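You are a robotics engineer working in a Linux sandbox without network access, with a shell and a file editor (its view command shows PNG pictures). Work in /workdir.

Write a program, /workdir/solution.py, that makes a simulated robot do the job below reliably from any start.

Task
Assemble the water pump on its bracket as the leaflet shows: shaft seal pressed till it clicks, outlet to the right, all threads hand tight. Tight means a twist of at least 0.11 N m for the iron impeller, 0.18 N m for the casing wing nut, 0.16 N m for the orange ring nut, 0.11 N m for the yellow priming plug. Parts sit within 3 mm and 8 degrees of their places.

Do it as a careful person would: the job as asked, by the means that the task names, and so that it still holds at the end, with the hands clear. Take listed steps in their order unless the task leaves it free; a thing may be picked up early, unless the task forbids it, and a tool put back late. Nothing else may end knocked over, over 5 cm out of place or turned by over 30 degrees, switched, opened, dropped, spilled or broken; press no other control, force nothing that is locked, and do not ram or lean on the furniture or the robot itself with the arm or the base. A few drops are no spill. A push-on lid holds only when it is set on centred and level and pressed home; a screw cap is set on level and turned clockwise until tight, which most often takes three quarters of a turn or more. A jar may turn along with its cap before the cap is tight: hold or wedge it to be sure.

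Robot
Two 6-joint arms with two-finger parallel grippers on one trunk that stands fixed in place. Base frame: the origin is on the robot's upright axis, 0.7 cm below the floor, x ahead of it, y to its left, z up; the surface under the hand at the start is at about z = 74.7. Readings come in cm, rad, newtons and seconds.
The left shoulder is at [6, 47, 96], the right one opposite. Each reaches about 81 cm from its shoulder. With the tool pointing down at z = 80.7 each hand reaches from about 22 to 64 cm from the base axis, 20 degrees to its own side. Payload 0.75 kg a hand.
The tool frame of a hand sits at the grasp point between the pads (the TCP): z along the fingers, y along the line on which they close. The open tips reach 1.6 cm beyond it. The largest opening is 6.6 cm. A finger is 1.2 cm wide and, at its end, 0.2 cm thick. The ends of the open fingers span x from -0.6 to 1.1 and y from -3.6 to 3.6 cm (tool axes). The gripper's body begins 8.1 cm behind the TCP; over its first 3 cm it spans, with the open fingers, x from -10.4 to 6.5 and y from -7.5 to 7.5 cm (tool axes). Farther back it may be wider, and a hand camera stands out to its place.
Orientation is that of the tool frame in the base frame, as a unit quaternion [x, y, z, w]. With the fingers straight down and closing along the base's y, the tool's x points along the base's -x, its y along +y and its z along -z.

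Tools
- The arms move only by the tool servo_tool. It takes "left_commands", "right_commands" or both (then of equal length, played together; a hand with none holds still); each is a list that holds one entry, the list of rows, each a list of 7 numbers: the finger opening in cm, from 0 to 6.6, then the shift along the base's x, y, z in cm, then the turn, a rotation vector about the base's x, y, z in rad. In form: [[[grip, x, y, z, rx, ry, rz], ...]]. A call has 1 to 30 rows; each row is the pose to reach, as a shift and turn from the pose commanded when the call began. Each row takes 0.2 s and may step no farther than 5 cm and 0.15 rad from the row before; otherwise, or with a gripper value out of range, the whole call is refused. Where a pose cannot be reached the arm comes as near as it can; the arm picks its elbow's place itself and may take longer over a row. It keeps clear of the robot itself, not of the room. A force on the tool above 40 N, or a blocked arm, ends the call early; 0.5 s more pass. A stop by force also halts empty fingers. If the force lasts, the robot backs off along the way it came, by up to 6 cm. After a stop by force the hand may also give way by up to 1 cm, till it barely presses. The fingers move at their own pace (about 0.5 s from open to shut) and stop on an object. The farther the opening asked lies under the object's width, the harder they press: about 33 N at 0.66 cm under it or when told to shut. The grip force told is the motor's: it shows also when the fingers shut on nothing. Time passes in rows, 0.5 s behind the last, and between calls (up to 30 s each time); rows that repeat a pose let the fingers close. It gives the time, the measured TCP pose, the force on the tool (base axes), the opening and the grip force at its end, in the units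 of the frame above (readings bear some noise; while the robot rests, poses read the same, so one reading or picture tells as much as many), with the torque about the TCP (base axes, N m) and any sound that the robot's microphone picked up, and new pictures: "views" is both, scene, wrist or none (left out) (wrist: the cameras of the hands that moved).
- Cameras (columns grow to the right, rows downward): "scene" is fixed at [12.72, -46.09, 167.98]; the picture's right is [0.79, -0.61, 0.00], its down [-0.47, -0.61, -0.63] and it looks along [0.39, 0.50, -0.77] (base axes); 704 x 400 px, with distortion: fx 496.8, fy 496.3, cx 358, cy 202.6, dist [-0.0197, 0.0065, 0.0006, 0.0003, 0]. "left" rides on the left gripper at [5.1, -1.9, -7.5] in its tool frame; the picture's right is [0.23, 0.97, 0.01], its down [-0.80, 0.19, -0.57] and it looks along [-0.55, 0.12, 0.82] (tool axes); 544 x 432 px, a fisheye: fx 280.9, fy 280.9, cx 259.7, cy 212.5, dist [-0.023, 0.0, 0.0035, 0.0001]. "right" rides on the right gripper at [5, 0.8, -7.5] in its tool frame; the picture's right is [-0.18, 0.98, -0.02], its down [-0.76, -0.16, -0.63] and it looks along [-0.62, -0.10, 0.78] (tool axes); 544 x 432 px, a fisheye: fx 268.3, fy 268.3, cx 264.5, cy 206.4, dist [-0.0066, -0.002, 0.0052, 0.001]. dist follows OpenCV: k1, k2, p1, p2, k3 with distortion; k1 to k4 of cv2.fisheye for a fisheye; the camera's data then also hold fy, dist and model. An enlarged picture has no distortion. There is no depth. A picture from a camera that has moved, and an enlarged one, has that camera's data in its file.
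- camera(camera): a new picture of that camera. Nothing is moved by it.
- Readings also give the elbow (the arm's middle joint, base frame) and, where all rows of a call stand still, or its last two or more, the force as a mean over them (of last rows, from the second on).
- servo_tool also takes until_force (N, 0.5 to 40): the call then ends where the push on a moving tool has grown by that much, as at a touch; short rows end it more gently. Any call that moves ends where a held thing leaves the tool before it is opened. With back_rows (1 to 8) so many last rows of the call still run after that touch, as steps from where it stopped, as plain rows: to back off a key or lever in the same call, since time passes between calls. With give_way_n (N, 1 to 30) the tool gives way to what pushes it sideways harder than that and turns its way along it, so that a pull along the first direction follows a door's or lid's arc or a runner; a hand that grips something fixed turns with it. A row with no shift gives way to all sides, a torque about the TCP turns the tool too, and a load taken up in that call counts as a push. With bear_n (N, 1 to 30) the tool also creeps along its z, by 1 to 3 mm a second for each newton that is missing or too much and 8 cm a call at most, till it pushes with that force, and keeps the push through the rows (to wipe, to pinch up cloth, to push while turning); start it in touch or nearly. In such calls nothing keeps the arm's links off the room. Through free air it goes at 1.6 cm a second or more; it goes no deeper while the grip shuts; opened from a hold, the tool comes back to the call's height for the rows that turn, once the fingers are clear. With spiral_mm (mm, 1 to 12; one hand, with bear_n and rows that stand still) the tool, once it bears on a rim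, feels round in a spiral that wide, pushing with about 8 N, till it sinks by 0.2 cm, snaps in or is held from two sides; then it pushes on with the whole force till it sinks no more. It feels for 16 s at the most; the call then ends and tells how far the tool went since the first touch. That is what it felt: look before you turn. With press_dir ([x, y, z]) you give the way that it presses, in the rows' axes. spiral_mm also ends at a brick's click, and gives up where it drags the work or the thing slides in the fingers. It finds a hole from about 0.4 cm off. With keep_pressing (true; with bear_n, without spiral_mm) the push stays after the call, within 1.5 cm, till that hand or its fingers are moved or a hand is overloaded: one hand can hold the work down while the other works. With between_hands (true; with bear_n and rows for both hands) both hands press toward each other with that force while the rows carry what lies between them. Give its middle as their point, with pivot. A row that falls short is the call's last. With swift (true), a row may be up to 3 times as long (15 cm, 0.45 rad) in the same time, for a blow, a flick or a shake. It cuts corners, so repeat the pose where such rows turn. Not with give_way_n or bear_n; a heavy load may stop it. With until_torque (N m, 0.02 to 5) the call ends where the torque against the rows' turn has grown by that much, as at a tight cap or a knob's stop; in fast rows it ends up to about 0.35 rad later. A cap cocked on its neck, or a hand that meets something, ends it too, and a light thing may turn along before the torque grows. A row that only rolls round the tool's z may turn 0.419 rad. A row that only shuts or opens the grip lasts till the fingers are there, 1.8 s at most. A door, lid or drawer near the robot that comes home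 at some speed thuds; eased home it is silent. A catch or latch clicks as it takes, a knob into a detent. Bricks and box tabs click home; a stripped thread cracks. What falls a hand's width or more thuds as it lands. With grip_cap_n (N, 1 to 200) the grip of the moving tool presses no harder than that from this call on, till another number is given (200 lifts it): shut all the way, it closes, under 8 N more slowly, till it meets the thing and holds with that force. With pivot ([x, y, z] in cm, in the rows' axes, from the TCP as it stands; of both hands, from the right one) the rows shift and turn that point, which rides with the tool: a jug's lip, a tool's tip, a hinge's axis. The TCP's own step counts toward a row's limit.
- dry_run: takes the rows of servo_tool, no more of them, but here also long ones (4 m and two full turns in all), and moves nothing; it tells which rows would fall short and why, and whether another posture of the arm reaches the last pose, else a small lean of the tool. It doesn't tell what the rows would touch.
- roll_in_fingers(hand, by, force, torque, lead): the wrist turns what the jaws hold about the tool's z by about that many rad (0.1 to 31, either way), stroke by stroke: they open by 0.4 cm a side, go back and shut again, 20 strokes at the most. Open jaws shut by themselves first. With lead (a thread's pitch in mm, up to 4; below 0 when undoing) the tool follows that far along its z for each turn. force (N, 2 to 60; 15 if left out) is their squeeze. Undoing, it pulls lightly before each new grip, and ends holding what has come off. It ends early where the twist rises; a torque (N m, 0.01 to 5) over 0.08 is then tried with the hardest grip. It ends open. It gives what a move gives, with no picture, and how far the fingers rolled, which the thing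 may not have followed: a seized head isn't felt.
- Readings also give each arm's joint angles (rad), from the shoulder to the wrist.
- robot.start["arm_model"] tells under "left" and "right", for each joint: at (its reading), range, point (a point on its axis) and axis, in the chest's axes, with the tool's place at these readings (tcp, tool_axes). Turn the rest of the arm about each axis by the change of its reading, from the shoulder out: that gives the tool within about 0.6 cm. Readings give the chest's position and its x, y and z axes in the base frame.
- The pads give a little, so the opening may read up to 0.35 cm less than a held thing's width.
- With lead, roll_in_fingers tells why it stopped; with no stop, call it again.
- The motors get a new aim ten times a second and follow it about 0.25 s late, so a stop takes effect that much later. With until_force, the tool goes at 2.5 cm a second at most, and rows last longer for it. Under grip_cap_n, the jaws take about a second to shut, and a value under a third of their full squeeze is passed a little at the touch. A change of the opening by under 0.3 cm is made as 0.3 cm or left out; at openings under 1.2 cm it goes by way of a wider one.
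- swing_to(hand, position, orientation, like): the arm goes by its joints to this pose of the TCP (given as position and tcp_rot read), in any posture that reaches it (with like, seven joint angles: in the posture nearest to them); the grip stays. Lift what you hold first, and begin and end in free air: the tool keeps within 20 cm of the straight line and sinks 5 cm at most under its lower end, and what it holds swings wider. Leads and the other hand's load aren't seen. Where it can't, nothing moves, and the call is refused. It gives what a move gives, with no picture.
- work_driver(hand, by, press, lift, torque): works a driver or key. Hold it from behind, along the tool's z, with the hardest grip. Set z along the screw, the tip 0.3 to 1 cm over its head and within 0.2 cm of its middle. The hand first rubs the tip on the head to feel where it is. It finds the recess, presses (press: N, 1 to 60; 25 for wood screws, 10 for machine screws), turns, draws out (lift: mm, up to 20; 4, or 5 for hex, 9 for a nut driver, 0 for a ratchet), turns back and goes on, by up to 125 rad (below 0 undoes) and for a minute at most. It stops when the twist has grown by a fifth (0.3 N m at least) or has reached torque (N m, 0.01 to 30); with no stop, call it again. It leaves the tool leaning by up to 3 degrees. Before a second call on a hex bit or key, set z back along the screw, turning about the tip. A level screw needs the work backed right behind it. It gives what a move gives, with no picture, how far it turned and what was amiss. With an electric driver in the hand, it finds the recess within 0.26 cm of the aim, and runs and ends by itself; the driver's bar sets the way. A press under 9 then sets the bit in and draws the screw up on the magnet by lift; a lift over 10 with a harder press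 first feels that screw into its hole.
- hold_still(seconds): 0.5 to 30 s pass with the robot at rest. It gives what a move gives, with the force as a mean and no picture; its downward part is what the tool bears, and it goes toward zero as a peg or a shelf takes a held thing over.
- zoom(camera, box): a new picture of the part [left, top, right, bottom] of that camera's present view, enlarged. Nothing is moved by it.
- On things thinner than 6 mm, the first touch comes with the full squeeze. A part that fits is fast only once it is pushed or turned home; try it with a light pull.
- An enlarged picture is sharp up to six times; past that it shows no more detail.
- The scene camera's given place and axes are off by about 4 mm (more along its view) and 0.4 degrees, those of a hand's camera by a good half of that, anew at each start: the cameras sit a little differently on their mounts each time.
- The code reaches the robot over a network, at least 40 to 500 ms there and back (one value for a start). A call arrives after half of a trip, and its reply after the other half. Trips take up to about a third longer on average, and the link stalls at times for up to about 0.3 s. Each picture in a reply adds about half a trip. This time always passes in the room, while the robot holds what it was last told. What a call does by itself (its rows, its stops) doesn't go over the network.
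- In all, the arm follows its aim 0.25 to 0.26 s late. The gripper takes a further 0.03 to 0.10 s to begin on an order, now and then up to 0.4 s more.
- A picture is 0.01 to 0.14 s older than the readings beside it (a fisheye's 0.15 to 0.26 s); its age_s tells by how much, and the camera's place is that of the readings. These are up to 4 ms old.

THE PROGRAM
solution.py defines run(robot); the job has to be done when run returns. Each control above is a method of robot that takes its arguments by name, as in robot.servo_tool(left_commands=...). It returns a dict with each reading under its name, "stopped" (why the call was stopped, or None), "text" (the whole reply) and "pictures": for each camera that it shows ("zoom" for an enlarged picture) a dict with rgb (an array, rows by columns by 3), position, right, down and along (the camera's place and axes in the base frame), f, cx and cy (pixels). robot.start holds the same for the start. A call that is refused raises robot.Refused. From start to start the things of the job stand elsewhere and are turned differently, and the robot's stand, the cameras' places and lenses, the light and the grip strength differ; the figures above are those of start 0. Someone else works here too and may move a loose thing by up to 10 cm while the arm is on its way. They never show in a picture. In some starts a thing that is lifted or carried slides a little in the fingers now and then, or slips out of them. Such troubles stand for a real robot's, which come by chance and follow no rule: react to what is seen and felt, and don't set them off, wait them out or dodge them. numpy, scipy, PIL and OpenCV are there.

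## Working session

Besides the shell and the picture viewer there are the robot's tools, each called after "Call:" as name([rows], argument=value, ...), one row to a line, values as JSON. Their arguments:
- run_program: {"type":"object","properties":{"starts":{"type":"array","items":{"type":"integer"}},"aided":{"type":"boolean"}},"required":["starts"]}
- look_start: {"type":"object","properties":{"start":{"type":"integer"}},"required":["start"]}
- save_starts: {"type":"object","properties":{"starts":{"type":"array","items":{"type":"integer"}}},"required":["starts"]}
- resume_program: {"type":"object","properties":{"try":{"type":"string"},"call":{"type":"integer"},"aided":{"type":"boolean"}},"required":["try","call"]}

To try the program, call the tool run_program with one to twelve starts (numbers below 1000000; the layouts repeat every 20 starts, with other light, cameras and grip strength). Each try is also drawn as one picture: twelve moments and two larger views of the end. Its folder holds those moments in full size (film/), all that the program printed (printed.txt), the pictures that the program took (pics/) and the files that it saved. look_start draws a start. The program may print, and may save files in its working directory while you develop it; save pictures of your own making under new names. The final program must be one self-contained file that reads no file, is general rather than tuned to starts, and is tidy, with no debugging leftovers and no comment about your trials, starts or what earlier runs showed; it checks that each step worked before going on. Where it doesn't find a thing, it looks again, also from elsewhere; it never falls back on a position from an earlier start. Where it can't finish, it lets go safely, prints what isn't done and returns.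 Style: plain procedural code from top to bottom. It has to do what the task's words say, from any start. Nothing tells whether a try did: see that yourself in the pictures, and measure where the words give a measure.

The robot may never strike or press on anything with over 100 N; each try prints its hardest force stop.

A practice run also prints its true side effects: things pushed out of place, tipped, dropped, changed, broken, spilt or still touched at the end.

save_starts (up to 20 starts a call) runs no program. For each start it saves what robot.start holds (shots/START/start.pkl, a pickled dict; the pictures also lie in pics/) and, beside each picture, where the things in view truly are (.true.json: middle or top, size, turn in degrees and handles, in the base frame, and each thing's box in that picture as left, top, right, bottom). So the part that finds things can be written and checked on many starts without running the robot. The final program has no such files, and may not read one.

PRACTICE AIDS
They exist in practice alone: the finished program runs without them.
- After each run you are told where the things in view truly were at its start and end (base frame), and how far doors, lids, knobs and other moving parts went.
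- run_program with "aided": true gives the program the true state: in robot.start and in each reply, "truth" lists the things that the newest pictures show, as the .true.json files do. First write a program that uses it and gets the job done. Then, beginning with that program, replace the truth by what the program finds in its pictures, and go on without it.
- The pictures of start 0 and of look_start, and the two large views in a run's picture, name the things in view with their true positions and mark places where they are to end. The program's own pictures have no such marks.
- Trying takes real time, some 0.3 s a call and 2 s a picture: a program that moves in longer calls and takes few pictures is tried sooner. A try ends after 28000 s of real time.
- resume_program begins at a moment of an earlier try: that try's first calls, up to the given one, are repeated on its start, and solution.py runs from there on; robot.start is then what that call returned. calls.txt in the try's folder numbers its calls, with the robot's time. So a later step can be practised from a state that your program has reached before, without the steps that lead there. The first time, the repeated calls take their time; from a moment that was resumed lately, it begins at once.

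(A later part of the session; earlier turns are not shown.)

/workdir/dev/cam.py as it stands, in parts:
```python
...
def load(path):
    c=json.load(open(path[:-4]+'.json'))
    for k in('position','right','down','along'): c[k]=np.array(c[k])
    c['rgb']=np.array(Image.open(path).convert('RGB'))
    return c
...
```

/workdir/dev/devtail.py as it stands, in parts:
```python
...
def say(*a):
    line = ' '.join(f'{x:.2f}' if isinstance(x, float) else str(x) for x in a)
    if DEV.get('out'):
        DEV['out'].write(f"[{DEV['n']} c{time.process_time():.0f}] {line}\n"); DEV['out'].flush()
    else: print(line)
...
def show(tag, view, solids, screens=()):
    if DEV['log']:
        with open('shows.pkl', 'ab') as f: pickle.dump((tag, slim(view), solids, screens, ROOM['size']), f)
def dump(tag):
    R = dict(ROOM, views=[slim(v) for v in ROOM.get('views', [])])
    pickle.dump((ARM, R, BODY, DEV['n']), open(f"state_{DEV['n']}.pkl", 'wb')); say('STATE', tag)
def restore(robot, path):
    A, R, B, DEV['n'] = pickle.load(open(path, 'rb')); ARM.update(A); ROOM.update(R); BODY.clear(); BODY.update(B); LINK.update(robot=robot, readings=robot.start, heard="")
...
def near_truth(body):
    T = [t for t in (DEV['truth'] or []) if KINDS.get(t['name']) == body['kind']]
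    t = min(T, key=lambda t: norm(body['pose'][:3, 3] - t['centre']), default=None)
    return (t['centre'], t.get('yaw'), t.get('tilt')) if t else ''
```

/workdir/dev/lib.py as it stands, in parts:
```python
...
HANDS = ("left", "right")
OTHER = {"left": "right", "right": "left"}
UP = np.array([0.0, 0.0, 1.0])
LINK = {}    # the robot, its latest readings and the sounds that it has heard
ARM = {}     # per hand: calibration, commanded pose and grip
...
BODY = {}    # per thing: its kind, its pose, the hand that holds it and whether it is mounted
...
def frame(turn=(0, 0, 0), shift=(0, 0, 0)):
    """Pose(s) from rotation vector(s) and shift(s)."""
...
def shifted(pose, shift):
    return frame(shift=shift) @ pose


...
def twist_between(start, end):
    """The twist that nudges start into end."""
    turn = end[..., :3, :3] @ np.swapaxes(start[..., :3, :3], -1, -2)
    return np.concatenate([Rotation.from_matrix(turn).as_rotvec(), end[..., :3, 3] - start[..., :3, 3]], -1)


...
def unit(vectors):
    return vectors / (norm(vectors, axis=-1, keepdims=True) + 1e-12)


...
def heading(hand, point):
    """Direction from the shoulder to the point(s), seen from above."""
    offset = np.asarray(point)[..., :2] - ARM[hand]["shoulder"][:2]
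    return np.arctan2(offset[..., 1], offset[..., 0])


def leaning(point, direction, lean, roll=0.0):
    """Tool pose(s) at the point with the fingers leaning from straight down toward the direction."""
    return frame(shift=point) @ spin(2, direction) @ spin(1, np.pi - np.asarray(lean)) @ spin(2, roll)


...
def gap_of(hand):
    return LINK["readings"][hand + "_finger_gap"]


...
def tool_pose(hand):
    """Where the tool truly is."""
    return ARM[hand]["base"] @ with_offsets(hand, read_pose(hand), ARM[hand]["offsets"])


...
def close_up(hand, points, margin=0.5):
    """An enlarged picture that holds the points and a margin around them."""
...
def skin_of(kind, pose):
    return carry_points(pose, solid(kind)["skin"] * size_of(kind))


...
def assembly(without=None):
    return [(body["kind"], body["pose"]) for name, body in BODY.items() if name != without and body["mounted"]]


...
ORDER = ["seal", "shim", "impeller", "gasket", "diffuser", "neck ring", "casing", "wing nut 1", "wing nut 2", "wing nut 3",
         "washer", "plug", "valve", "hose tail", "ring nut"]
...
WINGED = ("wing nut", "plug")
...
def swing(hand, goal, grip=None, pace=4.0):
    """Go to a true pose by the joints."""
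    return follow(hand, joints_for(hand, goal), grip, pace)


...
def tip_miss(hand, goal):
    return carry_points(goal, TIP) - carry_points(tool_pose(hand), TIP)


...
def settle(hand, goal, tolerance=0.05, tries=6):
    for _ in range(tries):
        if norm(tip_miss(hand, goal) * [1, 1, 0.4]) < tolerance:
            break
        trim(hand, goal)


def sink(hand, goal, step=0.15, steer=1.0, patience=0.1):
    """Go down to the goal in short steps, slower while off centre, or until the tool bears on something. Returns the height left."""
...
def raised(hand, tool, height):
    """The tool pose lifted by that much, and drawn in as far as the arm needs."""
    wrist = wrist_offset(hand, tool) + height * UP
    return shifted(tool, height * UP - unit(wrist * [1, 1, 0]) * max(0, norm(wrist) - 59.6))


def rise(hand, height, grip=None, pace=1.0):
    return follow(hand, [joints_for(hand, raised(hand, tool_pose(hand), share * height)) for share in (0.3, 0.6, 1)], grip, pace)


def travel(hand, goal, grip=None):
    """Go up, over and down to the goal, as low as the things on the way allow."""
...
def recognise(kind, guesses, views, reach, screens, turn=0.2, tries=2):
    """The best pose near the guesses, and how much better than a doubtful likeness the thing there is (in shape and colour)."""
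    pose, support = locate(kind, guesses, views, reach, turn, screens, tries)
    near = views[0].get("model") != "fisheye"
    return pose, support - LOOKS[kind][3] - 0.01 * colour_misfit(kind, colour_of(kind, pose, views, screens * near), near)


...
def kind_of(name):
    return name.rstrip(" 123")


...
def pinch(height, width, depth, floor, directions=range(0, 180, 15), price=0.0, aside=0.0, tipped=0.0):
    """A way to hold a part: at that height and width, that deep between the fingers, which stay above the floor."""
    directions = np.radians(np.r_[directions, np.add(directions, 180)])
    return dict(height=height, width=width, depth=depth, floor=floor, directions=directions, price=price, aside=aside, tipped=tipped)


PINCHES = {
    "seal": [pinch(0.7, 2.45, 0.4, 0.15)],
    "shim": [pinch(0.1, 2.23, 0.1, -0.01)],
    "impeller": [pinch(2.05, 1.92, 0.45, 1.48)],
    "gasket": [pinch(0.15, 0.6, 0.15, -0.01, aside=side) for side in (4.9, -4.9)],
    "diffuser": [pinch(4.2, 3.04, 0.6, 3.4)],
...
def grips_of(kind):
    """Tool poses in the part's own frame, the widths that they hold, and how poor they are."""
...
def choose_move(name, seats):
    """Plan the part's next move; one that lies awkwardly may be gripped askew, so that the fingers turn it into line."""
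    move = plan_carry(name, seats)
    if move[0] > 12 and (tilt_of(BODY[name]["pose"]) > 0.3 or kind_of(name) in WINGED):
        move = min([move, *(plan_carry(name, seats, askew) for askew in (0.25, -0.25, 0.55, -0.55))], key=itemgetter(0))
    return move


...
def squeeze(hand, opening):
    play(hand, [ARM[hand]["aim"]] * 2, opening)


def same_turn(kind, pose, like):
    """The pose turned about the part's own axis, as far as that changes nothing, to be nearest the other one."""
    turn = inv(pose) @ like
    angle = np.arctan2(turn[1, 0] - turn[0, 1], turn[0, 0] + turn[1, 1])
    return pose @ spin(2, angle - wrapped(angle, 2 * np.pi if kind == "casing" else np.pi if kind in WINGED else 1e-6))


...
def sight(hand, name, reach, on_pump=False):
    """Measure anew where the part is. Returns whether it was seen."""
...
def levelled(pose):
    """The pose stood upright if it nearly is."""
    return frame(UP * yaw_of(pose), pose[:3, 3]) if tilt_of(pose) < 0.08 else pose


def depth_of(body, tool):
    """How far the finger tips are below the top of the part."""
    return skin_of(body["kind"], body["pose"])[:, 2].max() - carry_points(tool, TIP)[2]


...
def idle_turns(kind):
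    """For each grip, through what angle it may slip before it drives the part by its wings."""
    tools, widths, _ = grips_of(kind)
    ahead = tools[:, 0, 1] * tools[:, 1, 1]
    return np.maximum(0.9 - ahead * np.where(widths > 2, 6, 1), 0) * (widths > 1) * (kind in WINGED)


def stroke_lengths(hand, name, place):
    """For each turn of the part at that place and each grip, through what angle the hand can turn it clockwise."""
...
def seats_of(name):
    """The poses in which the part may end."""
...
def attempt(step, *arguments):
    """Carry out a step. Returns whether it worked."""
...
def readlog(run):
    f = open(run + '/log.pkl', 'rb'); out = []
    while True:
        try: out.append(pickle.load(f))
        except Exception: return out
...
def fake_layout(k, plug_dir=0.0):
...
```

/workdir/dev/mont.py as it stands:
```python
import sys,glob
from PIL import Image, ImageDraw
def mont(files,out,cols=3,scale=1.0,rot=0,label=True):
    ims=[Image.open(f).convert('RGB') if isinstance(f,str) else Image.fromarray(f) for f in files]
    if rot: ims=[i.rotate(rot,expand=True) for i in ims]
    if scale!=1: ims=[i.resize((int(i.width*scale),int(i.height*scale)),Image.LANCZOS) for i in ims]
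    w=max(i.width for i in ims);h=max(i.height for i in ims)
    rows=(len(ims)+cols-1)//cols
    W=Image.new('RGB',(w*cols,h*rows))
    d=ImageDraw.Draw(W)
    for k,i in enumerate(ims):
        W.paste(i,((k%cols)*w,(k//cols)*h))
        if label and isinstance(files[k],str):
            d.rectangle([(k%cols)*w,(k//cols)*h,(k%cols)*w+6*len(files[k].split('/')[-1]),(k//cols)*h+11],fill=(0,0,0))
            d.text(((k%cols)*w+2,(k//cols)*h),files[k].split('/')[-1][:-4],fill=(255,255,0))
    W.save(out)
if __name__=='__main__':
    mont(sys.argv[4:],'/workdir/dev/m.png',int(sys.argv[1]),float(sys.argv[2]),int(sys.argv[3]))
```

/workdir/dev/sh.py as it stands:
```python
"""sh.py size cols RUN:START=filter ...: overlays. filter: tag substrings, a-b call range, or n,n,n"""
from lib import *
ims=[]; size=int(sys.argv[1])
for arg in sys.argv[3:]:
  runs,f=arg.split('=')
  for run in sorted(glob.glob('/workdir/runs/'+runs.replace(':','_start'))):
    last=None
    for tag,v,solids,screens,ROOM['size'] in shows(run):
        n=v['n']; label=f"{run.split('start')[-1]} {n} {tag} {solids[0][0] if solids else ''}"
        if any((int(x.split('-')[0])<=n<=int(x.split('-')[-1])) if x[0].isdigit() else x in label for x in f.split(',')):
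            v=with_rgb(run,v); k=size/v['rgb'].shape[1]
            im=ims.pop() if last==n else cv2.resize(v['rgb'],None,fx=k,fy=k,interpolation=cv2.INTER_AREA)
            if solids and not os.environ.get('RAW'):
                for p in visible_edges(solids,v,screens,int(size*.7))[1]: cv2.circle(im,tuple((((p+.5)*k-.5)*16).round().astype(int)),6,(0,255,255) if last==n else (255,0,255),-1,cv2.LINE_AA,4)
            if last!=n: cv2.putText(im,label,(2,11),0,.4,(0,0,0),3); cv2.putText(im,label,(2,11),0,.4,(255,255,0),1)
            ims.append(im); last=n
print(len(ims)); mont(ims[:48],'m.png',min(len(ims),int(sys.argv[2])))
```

View /workdir/dev/m.png

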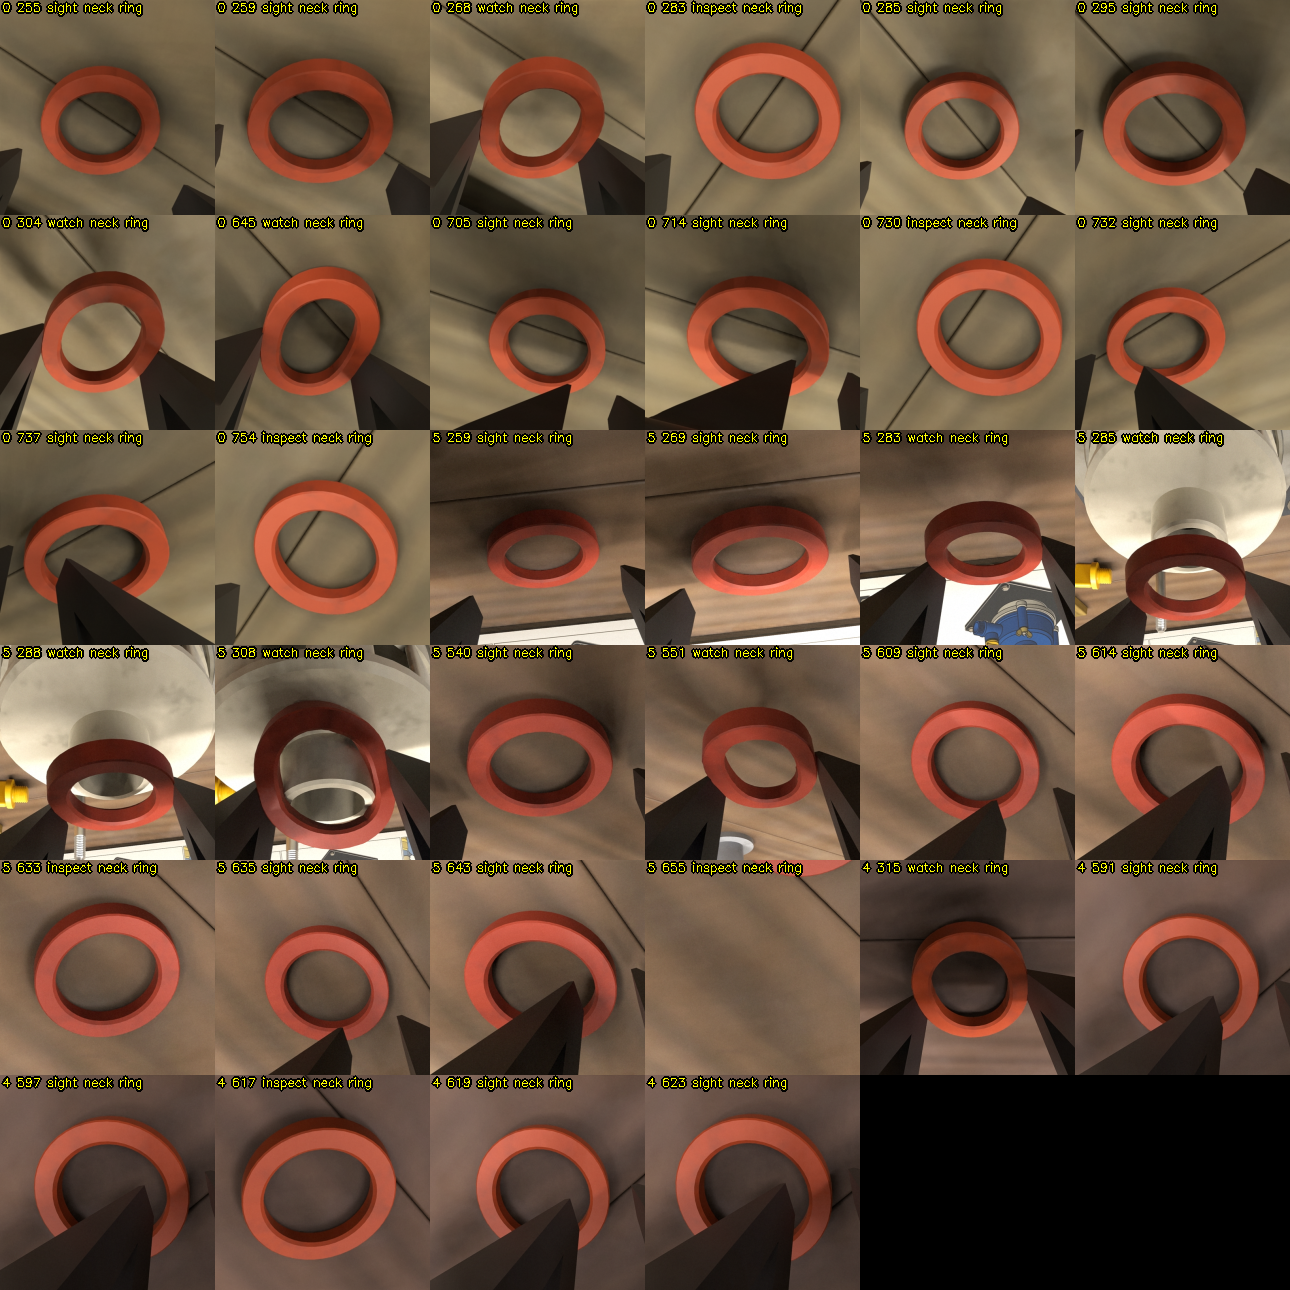

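```bash
cd /workdir/dev; cat >> devtail.py <<'E'
def auto_restore(robot, pattern):
    import glob
    def miss(path):
        A = pickle.load(open(path, 'rb'))[0]
        return sum(norm(A[h]['aim'][:3, 3] - robot.start[h + '_position']) for h in HANDS)
    path = min((p for q in pattern.split() for p in glob.glob('/workdir/runs/' + q.replace(':', '_start').replace('=', '/state_') + '.pkl')), key=miss)
    restore(robot, path); say('restored', path)
def step(f, name):
    if name not in BODY: attempt(find_again, name)
    dump(f'{name} {f.__name__}')
    if not attempt(f, name):
        attempt(free_hands)
        if name in BODY: attempt(look_again, name)
        return False
    return True
def pic(tag, hand, point, r):
    show(tag, close_up(hand, point, r), [])
E
cat > e12.py <<'E'
def experiment(robot):
    auto_restore(robot, '021:0=253 021:5=256')
    name = 'neck ring'; body = BODY[name]
    PINCHES[name] = [pinch(0.32, 0.64, 0.25, 0.04, aside=side) for side in (1.92, -1.92)]; grips_of.cache_clear()
    for opening, final in ((0.3, False), (0, True)):
        cost, hand, grip, width, seat = choose_move(name, seats_of(name))
        above = depth_of(body, body["pose"] @ grip) + 0.6
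        travel(hand, raised(hand, levelled(body["pose"]) @ grip, above + 1.2), width + 1.0)
        for reach, height in ((0.8, above), (0.25, min(above, 0.45))):
            sight(hand, name, reach)
            goal = levelled(body["pose"]) @ grip
            sink(hand, shifted(goal, height * UP), 0.5)
            settle(hand, shifted(goal, height * UP), 0.08)
        sink(hand, shifted(goal, -0.05 * UP), 0.2)
        squeeze(hand, opening); say('gap', opening, gap_of(hand), LINK['readings'][hand + '_gripper_force'])
        held = inv(tool_pose(hand)) @ levelled(body["pose"])
        def look(tag):
            pose = tool_pose(hand) @ held
            view = close_up(hand, skin_of(name, pose), 1.0)
            found, likeness = recognise(name, pose, [view], [0.3, 0.3, 0.3], assembly(), 0.1)
            say(tag, twist_between(held, inv(tool_pose(hand)) @ same_turn(name, found, pose)) * [57, 57, 57, 10, 10, 10], likeness, gap_of(hand), near_truth(body))
            show(tag, view, [(name, found)], assembly()); return found
        look('shut'); rise(hand, 2.5); found = look('up')
        if not final:
            rise(hand, 6, pace=3); look('high')
            sink(hand, goal, 0.6); squeeze(hand, 1.7); rise(hand, 3); continue
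        held = inv(tool_pose(hand)) @ same_turn(name, found, tool_pose(hand) @ held); body.update(hand=hand, held=held)
        travel(hand, raised(hand, seat @ inv(held), 3.2))
        other = OTHER[hand]; p = seat[:3, 3] + 1.5 * UP
        swing(other, leaning(p, heading(other, p), 0.85) @ frame(shift=-ARM[other]['mount'][:3, 3] - 24 * unit(np.array([-0.15, 0, 1]))))
        for h in (2.2, 1.5, 1.0, 0.6):
            sink(hand, shifted(seat @ inv(held), h * UP), 0.2); settle(hand, shifted(seat @ inv(held), h * UP), 0.06, 5 * (h > 2))
            look(f'h{h}'); pic('side', other, p, 3); say(LINK['readings'][hand + '_contact_force'], tip_miss(hand, seat @ inv(held)))
        squeeze(hand, 1.0); look('open'); pic('side', other, p, 3)
        rise(hand, 3); pic('up', hand, p, 3); pic('side', other, p, 3); say(near_truth(body))
E
./b e12
```

```text
(no output)
```

Call:
resume_program(try="021_start0", call=253, aided=true)

```text
start 0: the program ran to its end; ended at 490 s after 97 calls; force stops 0; side effects: none; picture: runs/022_start0/film.png
truly, at the start (base frame, cm): brass shim middle [49.9, -13.3, 76.5], turned -85.0 degrees; cream diffuser middle [32.5, 10.5, 77.1], turned -14.0 degrees; red neck ring middle [24.3, 22.1, 75.0]; large casing gasket middle [59.7, -16.6, 76.6], turned -84.0 degrees; blue pump casing middle [57.8, 22.4, 78.0], turned -81.0 degrees; check valve middle [66.8, -36.0, 75.8], turned 68.0 degrees; grey hose tail middle [55.2, 40.3, 76.9], turned -66.0 degrees; green plug washer middle [46.4, -20.4, 75.8], turned -61.0 degrees; shaft seal middle [61.8, -25.5, 76.2], turned 6.0 degrees; iron impeller middle [42.5, 22.3, 76.0], turned -14.0 degrees; casing wing nut middle [36.0, -6.1, 75.4], turned 39.0 degrees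; casing wing nut middle [38.0, -1.1, 75.4], turned 82.0 degrees; casing wing nut middle [37.4, -15.2, 75.4], turned 139.0 degrees; orange ring nut middle [39.5, 36.5, 75.7], turned 112.0 degrees; yellow priming plug middle [73.9, -21.5, 75.8], turned -130.0 degrees; yellow tee spanner middle [54.2, -37.1, 79.9], turned 8.0 degrees
truly, at the end (base frame, cm): brass shim middle [49.9, -13.3, 76.5], turned -85.0 degrees; cream diffuser middle [48.6, 1.9, 80.4], turned -96.0 degrees; red neck ring middle [48.4, 1.8, 81.4]; large casing gasket middle [59.7, -16.6, 76.6], turned -84.0 degrees; blue pump casing middle [57.8, 22.4, 78.0], turned -81.0 degrees; check valve middle [66.8, -36.0, 75.8], turned 68.0 degrees; grey hose tail middle [55.2, 40.3, 76.9], turned -66.0 degrees; green plug washer middle [46.4, -20.4, 75.8], turned -61.0 degrees; iron impeller middle [42.5, 22.3, 76.0], turned -14.0 degrees; casing wing nut middle [36.0, -6.1, 75.4], turned 39.0 degrees; casing wing nut middle [38.0, -1.1, 75.4], turned 82.0 degrees; casing wing nut middle [37.4, -15.2, 75.4], turned 139.0 degrees; orange ring nut middle [39.5, 36.5, 75.7], turned 112.0 degrees; yellow priming plug middle [73.9, -21.5, 75.8], turned -130.0 degrees; water pump leaflet middle [76.4, 13.8, 88.3], turned -84.0 degrees; yellow tee spanner middle [54.2, -37.1, 79.9], turned 8.0 degrees
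real 675 cpu 3 pics 21 mem 123
```

```bash
cd /workdir/dev; ./lg '022:0' '.' '' 140; ls /workdir/runs/022_start0/pics | head -3; cat offline.py | head -40; RAW=1 python3 sh.py 215 6 022:0=250-400
```

```text
== 022_start0
253 restored /workdir/runs/021_start0/state_253.pkl
253 plan neck ring .00 ('left', True, ([40., 40]), (.6)) 25.61 
255 sight neck ring [.38 1.31 0 -.53 .37 -1.19] .01
261 sight neck ring [.01 -.69 -.01 -.18 .36 .92] .01
268 gap .30 .27 2.60
269 shut [4.59 2.37 3.87 2.14 -4.61 -1.31] -.11 .27 ([24.6, 22.0, 75.0], None, None)
271 up [5.98 1.85 5.05 1.37 -3.93 -.28] -.10 .30 ([24.7, 22.2, 77.5], None, None)
273 high [5.97 2.14 5.04 1.74 -3.96 -1.3 ] -.09 .30 ([24.6, 22.2, 83.4], None, None)
295 plan neck ring .00 ('left', True, ([40., 40]), (.6)) 25.59 
297 sight neck ring [-1.4 -.76 .01 1.7 -.4 .1 ] -.01
301 sight neck ring [.16 -.87 .01 -.01 -.29 -.11] -.02
309 gap 0 .00 29.00
310 shut [7.27 -1.48 6.22 2.85 -5.77 -1.44] -.11 .00 ([24.9, 21.9, 75.0], None, None)
312 up [2.66 1.22 2.28 -.35 .23 3.66] -.53 .00 ([25.2, 21.8, 77.6], None, None)
326 h2.2 [-3.73 4.49 -2.7 1.86 .35 8.3 ] -.40 .00 ([48.9, 2.9, 84.3], None, None)
327 [-5.9, 8.9, 1.2] [0 .04 -2.19]
332 h1.5 [-.16 -9.42 -.87 .35 .61 7.16] -.40 .00 ([48.8, 2.9, 83.5], None, None)
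333 [3.1, -5.0, 2.2] [.1 -.02 -1.38]
336 h1.0 [.03 -3.98 -.29 1.37 -1.92 .43] -.42 .00 ([48.8, 3.0, 83.2], None, None)
337 [-7.7, 10.8, 2.8] [.04 -.15 -.96]
343 h.6 [1.03 -2.58 .64 -1.57 -3.83 2.35] -.31 .00 ([48.6, 2.7, 82.9], None, None)
344 [-.9, -1.4, 3.6] [.07 .1 -.63]
346 open [-.52 -3. -.66 -5.16 .98 1.94] -.44 .96 ([48.5, 1.8, 81.5], None, None)
350 ([48.4, 1.8, 81.4], None, None)
290_zoom.json
290_zoom.png
293_zoom.json

import glob, json
sys.path.insert(0, '/workdir/dev')
from mont import mont
def unpack(v): return dict(v, rgb=cv2.imdecode(v['jpg'], 1))
def readlog(run):
    f = open(run + '/log.pkl', 'rb'); out = []
    while True:
        try: out.append(pickle.load(f))
        except Exception: return out
class Fake:
    def __init__(s, start): s.start = start
def truth_of(k):
    d = {}
    for c in ('scene', 'left', 'right'):
        for t in json.load(open(f'/workdir/shots/{k%20}/pics/000_{c}.true.json'))['things']: d[(t['name'], tuple(t['centre']))] = t
    return list(d.values())
def load_survey(k, n='010'):
    run=f'/workdir/runs/{n}_start{k}'; L=readlog(run); begin(Fake(L[0])); V=[unpack(v) for v in pickle.load(open(run+'/views.pkl','rb'))][:24]
    A,X,P,z=pickle.load(open(run+'/cal.pkl','rb')); [ARM[h].update(A[h]) for h in HANDS]; ROOM.update(bench=z,size=1.0,spots=X); BODY.clear()
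    for v,(p,g,c) in zip(V,P): v.update(pose=p,grippers=g,clear=c)
    return V
STARTS=[0,101,102,103,106,108,111,113,115,116,118,119]
def plot(series, size=(480,360), title=''):
    im=np.full((size[1],size[0],3),255,np.uint8); P=np.vstack([np.c_[x,y] for x,y in series]); lo,hi=P.min(0),P.max(0)+1e-9
    for n,(x,y) in enumerate(series):
        p=((np.c_[x,y]-lo)/(hi-lo)*[size[0]-20,-(size[1]-40)]+[10,size[1]-15]).astype(np.int32); c=[(0,0,200),(200,0,0),(0,150,0),(0,0,0)][n%4]
        cv2.polylines(im,[p],False,c,1,cv2.LINE_AA)
        for q in p: cv2.circle(im,tuple(map(int,q)),2,c,-1)
    cv2.putText(im,f'{title} x {lo[0]:.2f}..{hi[0]:.2f} y {lo[1]:.2f}..{hi[1]:.2f}',(5,14),0,.45,(0,0,0),1,cv2.LINE_AA); return im
def rundir(r): return sorted(glob.glob(f'/workdir/runs/{r}'))[-1]
def loadall(p):
    f = open(p, 'rb'); out = []
    while True:
        try: out.append(pickle.load(f))
        except Exception: return out
@cache
def picmap(run):
    ns = [x[0] for x in readlog(run)[1:] if x[3]['pictures']]
    files = sorted(glob.glob(run + '/pics/*.png'), key=lambda p: int(p.split('/')[-1].split('_')[0]))
21
```

View /workdir/dev/m.png

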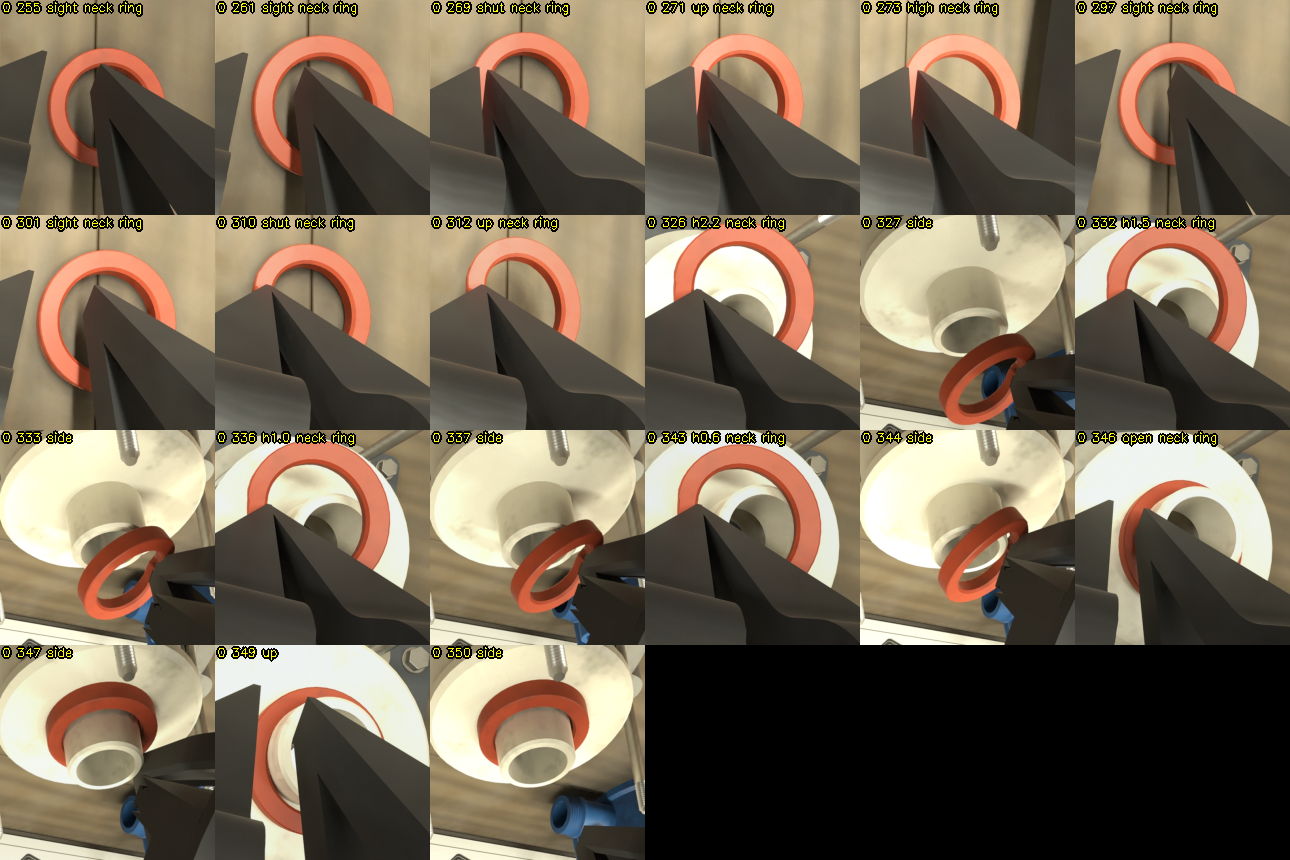

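```bash
cd /workdir/dev; cat > t_gap.py <<'E'
from lib import *
for run in sorted(glob.glob('/workdir/runs/02[0-2]_start*')):
    L = readlog(run)[1:]; last = {}; D = {h: [] for h in HANDS}; same = []
    for n, name, a, r in L:
        if name != 'servo_tool': continue
        h = 'left' if 'left_commands' in a else 'right'; g = a[h + '_commands'][0][-1][0]
        got, f = r[h + '_finger_gap'], r[h + '_gripper_force']
        if h in last and 0.05 < g < 6.3 and f < 1.5:
            if abs(last[h][0] - g) > 0.3: D[h].append((g, got - g, np.sign(g - last[h][0])))
            elif last[h][0] == g: same.append(got - last[h][1])
        last[h] = g, got
    out = []
    for h in HANDS:
        d = np.array(D[h]).reshape(-1, 3)
        for s in (-1, 1):
            e = d[d[:, 2] == s]
            if len(e): out.append(f'{h[0]}{s:+d} n{len(e)} {e[:,1].mean():.2f}±{e[:,1].std():.2f}')
    print(run[-10:], *out, 'same', np.std(same).round(3))
    if run.endswith(('020_start1', '022_start0')): print(np.array(sorted(D['left']))[:40].T)
E
python3 t_gap.py
```

```text
020_start0 l-1 n5 0.01±0.02 l+1 n31 -0.02±0.03 r-1 n2 0.02±0.02 r+1 n3 -0.01±0.02 same 0.014
020_start1 l-1 n9 0.00±0.03 l+1 n87 0.00±0.03 r-1 n12 0.01±0.03 r+1 n29 -0.01±0.03 same 0.011
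[[ 1.    2.19  2.19  2.91  2.91  2.91  2.91  2.91  2.91  2.91  2.91  2.91  2.91  2.91  2.91  2.91  3.04  3.18  3.26  3.3   3.38  3.43  3.83  3.83  3.83  3.83  3.83
   3.83  3.83  3.83  3.83  3.83  3.83  3.83  3.83  3.83  3.83  3.83  3.83  3.83]
 [ 0.01 -0.03 -0.03 -0.05 -0.03 -0.03 -0.03 -0.03 -0.01 -0.01 -0.01 -0.01 -0.01 -0.01  0.02  0.02  0.01 -0.04 -0.02  0.01  0.03 -0.02 -0.04 -0.04 -0.04 -0.04 -0.04
  -0.04 -0.04 -0.04 -0.04 -0.04 -0.04 -0.01 -0.01 -0.01 -0.01 -0.01 -0.01 -0.01]
 [ 1.   -1.   -1.    1.    1.    1.    1.    1.    1.    1.    1.    1.    1.    1.    1.    1.    1.   -1.    1.    1.   -1.   -1.    1.    1.    1.    1.    1.
   1.    1.    1.    1.    1.    1.    1.    1.    1.    1.    1.    1.    1.  ]]
020_start2 l-1 n10 0.02±0.04 l+1 n1 0.02±0.00 r-1 n4 -0.03±0.02 r+1 n25 0.00±0.04 same 0.014
020_start4 l-1 n6 -0.00±0.02 l+1 n2 -0.02±0.01 r-1 n4 -0.02±0.02 r+1 n28 -0.02±0.02 same 0.021
020_start5 l-1 n3 -0.01±0.04 l+1 n3 0.00±0.00 r-1 n15 -0.00±0.03 r+1 n95 -0.00±0.03 same 0.005
020_start7 r-1 n1 -0.05±0.00 r+1 n1 0.02±0.00 same 0.0
021_start0 l-1 n9 -0.01±0.05 l+1 n10 -0.02±0.05 r-1 n1 -0.00±0.00 r+1 n1 -0.01±0.00 same 0.025
021_start2 l-1 n2 -0.03±0.02 l+1 n1 -0.04±0.00 r-1 n10 -0.02±0.05 r+1 n12 -0.04±0.09 same 0.039
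021_start4 l-1 n1 0.01±0.00 l+1 n1 -0.15±0.00 r-1 n8 0.01±0.02 r+1 n10 -0.02±0.03 same 0.028
021_start5 l-1 n1 -0.02±0.00 l+1 n1 0.01±0.00 r-1 n11 -0.03±0.08 r+1 n10 -0.01±0.03 same 0.023
022_start0 l+1 n2 -0.05±0.01 same 0.026
[[ 1.    1.7 ]
 [-0.04 -0.05]
 [ 1.    1.  ]]
```

```bash
cd /workdir/dev; cat t_plan.py; sed -n 40,80p offline.py; python3 - <<'E'
from lib import *
E
```

```text
from lib import *
import lib
lib.say=lambda *a:None
for k in map(int,sys.argv[1:]):
    fake_layout(k,k*1.0)
    if 'bracket' not in BODY: print(k,'no gasket'); continue
    out=[]; t0=time.time(); ov=[]
    for name in ORDER:
        kind=kind_of(name); seat=seats_of(name)[0]
        if name not in BODY: BODY[name]=dict(kind=kind,pose=frame(shift=free_spot(name)),hand=None,mounted=False)
        s=name[:4]+name[-1]*(kind!=name)+':'
        for o in hindrances(name):
            m=choose_move(o,NO_SEATS); BODY[o]['pose']=m[4]; ov.append(f'{name[:4]}>{o}:{m[0]:.0f}')
        for hop in range(3):
            c,hand,grip,w,goal=choose_move(name,seats_of(name)); s+=f'{hand[0]}{c:.0f}'
            if c>55 or norm((goal-seat)[:3,3])<1: break
            BODY[name]['pose']=goal
        if kind in TIGHT:
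            L=np.array([stroke_lengths(h,name,seat[:3,3]) for h in HANDS]); m=np.degrees(np.where(L>0,L-idle_turns(kind),-1.7).max(2))
            s+=f'({m.max(0).min():.0f}-{m.max():.0f})'*bool(m.max(0).min()<30)
        if c>6 or hop>1 or '(' in s or kind=='plug' or len(s)>9+(kind!=name): out.append(s)
        BODY[name].update(mounted=True,pose=seat)
    print(k,BODY['bracket']['pose'][:2,3].round(),*out,ov,f'{time.time()-t0:.0f}s',flush=True)
    files = sorted(glob.glob(run + '/pics/*.png'), key=lambda p: int(p.split('/')[-1].split('_')[0]))
    return dict(zip(ns, files[-len(ns):]))
def with_rgb(run, v):
    return dict(v, rgb=cv2.imread(picmap(run)[v['n']])[..., ::-1].copy())
def shows(run): return loadall(run + '/shows.pkl')
def load_state(run, n=None):
    S = sorted(glob.glob(run + '/state_*.pkl'), key=lambda p: int(p.split('_')[-1][:-4]))
    restore(Fake(pickle.load(open(run + '/log.pkl', 'rb'))), S[0] if n is None else f'{run}/state_{n}.pkl')
def tune(kind, make, x0, items, steps=(0.08, 0.04, 0.02), spread=(.02, .02, .02, .1, .1, .02)):
    """items: (view, pose, screens, size). coordinate search on the shape's numbers"""
    def score(x):
        SHAPES[kind] = make(*x); solid.cache_clear(); s = []
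        for v, p, scr, ROOM['size'] in items: s.append(fit([(kind, p)], [dict(v, grippers={})], spread, scr, (4, 2, 1.5))[1])
        return np.mean(s)
    for v, *_ in items: softened(v)
    x = np.array(x0, float); best = score(x); print('from', best)
    for st in steps:
        for _ in range(2):
            for i in range(len(x)):
                for sg in (1, -1):
                    y = x.copy(); y[i] += sg * st; s = score(y)
                    if s > best: x, best = y, s; break
    print(kind, x.round(3).tolist(), best); return x
def fake_layout(k, plug_dir=0.0):
    begin(Fake(pickle.load(open(f'/workdir/shots/{k}/start.pkl', 'rb')))); BODY.clear(); T = truth_of(k); n = 0
    ROOM.update(size=1.0, bench=np.median([t['foot_top_z'][0] for t in T if 'foot_top_z' in t]), obstacles=KDTree(np.zeros((1, 3))))
    for t in T:
        kind = KINDS.get(t['name']); yaw = np.radians(t.get('yaw', 0) + 90)
        if 'spanner' in t['name']: ROOM['obstacles'] = KDTree(np.array(t['centre']) + np.column_stack(combinations([-1.5, 0, 1.5], [-1.5, 0, 1.5], np.arange(-4, 4.6))))
        if not kind: continue
        R = spin(2, plug_dir) @ spin(1, QUARTER) if kind == 'plug' else spin(2, yaw)
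        pose = frame(shift=t['centre']) @ R @ frame(shift=-(solid(kind)['low'] + solid(kind)['high']) / 2)
        n += kind == 'wing nut'
        BODY[kind + f' {n}' * (kind == 'wing nut')] = dict(kind=kind, pose=pose, hand=None, mounted=False)
        if kind == 'gasket':
            BODY['bracket'] = dict(kind='bracket', hand=None, mounted=True, pose=frame(UP * yaw, [*t['centre'][:2], ROOM['bench'] + 3.25]) @ frame(shift=[-9.2, 19.6, 0]))
```

```bash
cd /workdir/dev; cat > t_cov.py <<'E'
from lib import *
import lib
lib.say=lambda *a:None
exec(os.environ.get('X',''))
for k in map(int,sys.argv[1:]):
    fake_layout(k,k*1.0)
    for name in ORDER:
        kind=kind_of(name); seat=seats_of(name)[0]
        BODY[name]=dict(kind=kind,pose=seat,hand=None,mounted=True)
        if kind in WINGED:
            L=np.array([stroke_lengths(h,name,seat[:3,3]) for h in HANDS]); m=np.degrees(np.where(L>0,L-idle_turns(kind),-1.7).max(2))[:,:36]
            if m.max(0).min()<20:
                print(k,name[-4:],seat[:2,3].round(),np.degrees(L.max((1,2))).round(),*[''.join('.' if x<-90 else '-' if x<1 else str(min(9,int(x/10))) for x in r) for r in m],flush=True)
E
python3 t_cov.py 8 9 10 12 15 17 3 19 > o0 & X='PINCHES["wing nut"] += [pinch(1.05, w, 0.55, 0.2, [d], 1.5, tipped=t) for d, w in ((120,2.6),(130,2.25),(140,1.7)) for t in (0,.17,-.17)]' python3 t_cov.py 8 9 10 12 15 17 3 19 > o1; wait; cat o0; echo; cat o1
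```

```text
8 ut 1 [54.  6.] [130.  45.] 677887887889999999999999112233445556 --...--------------001...011222342--
8 ut 2 [58. -3.] [45. 85.] ...0112223234----...---------------- --------0111223344522344555677854555
9 ut 2 [55. -8.] [ 30. 130.] ....0112222----.......-------------. 978812233444556677888998889999999999
10 ut 2 [57. -8.] [ -5. 125.] .................................... 677011223344555667788867788999999999
12 ut 2 [54. -3.] [ 60. 110.] 2222122233445555----------------0011 550---011223344455667755677889999955
15 ut 2 [60.  1.] [60. 40.] 00011222344545-00-..--------------00 .------------------0-.0112222223----
17 ut 2 [57. -6.] [ 25. 110.] .....0112222--.-......-------------- 55----011223334455667555677889999955

8 ut 2 [58. -3.] [45. 90.] 1122232323234----...--------------00 --------0112223445556778898977854555
10 ut 2 [57. -8.] [ -5. 125.] .................................... 677011223344555677889999999999999999
15 ut 2 [60.  1.] [60. 40.] 12223445454545-00-..--------------01 .-------------011222323223232223----
17 ut 2 [57. -6.] [ 25. 110.] -01112122212--........-------------- 55----011223344555677889999999999955
```

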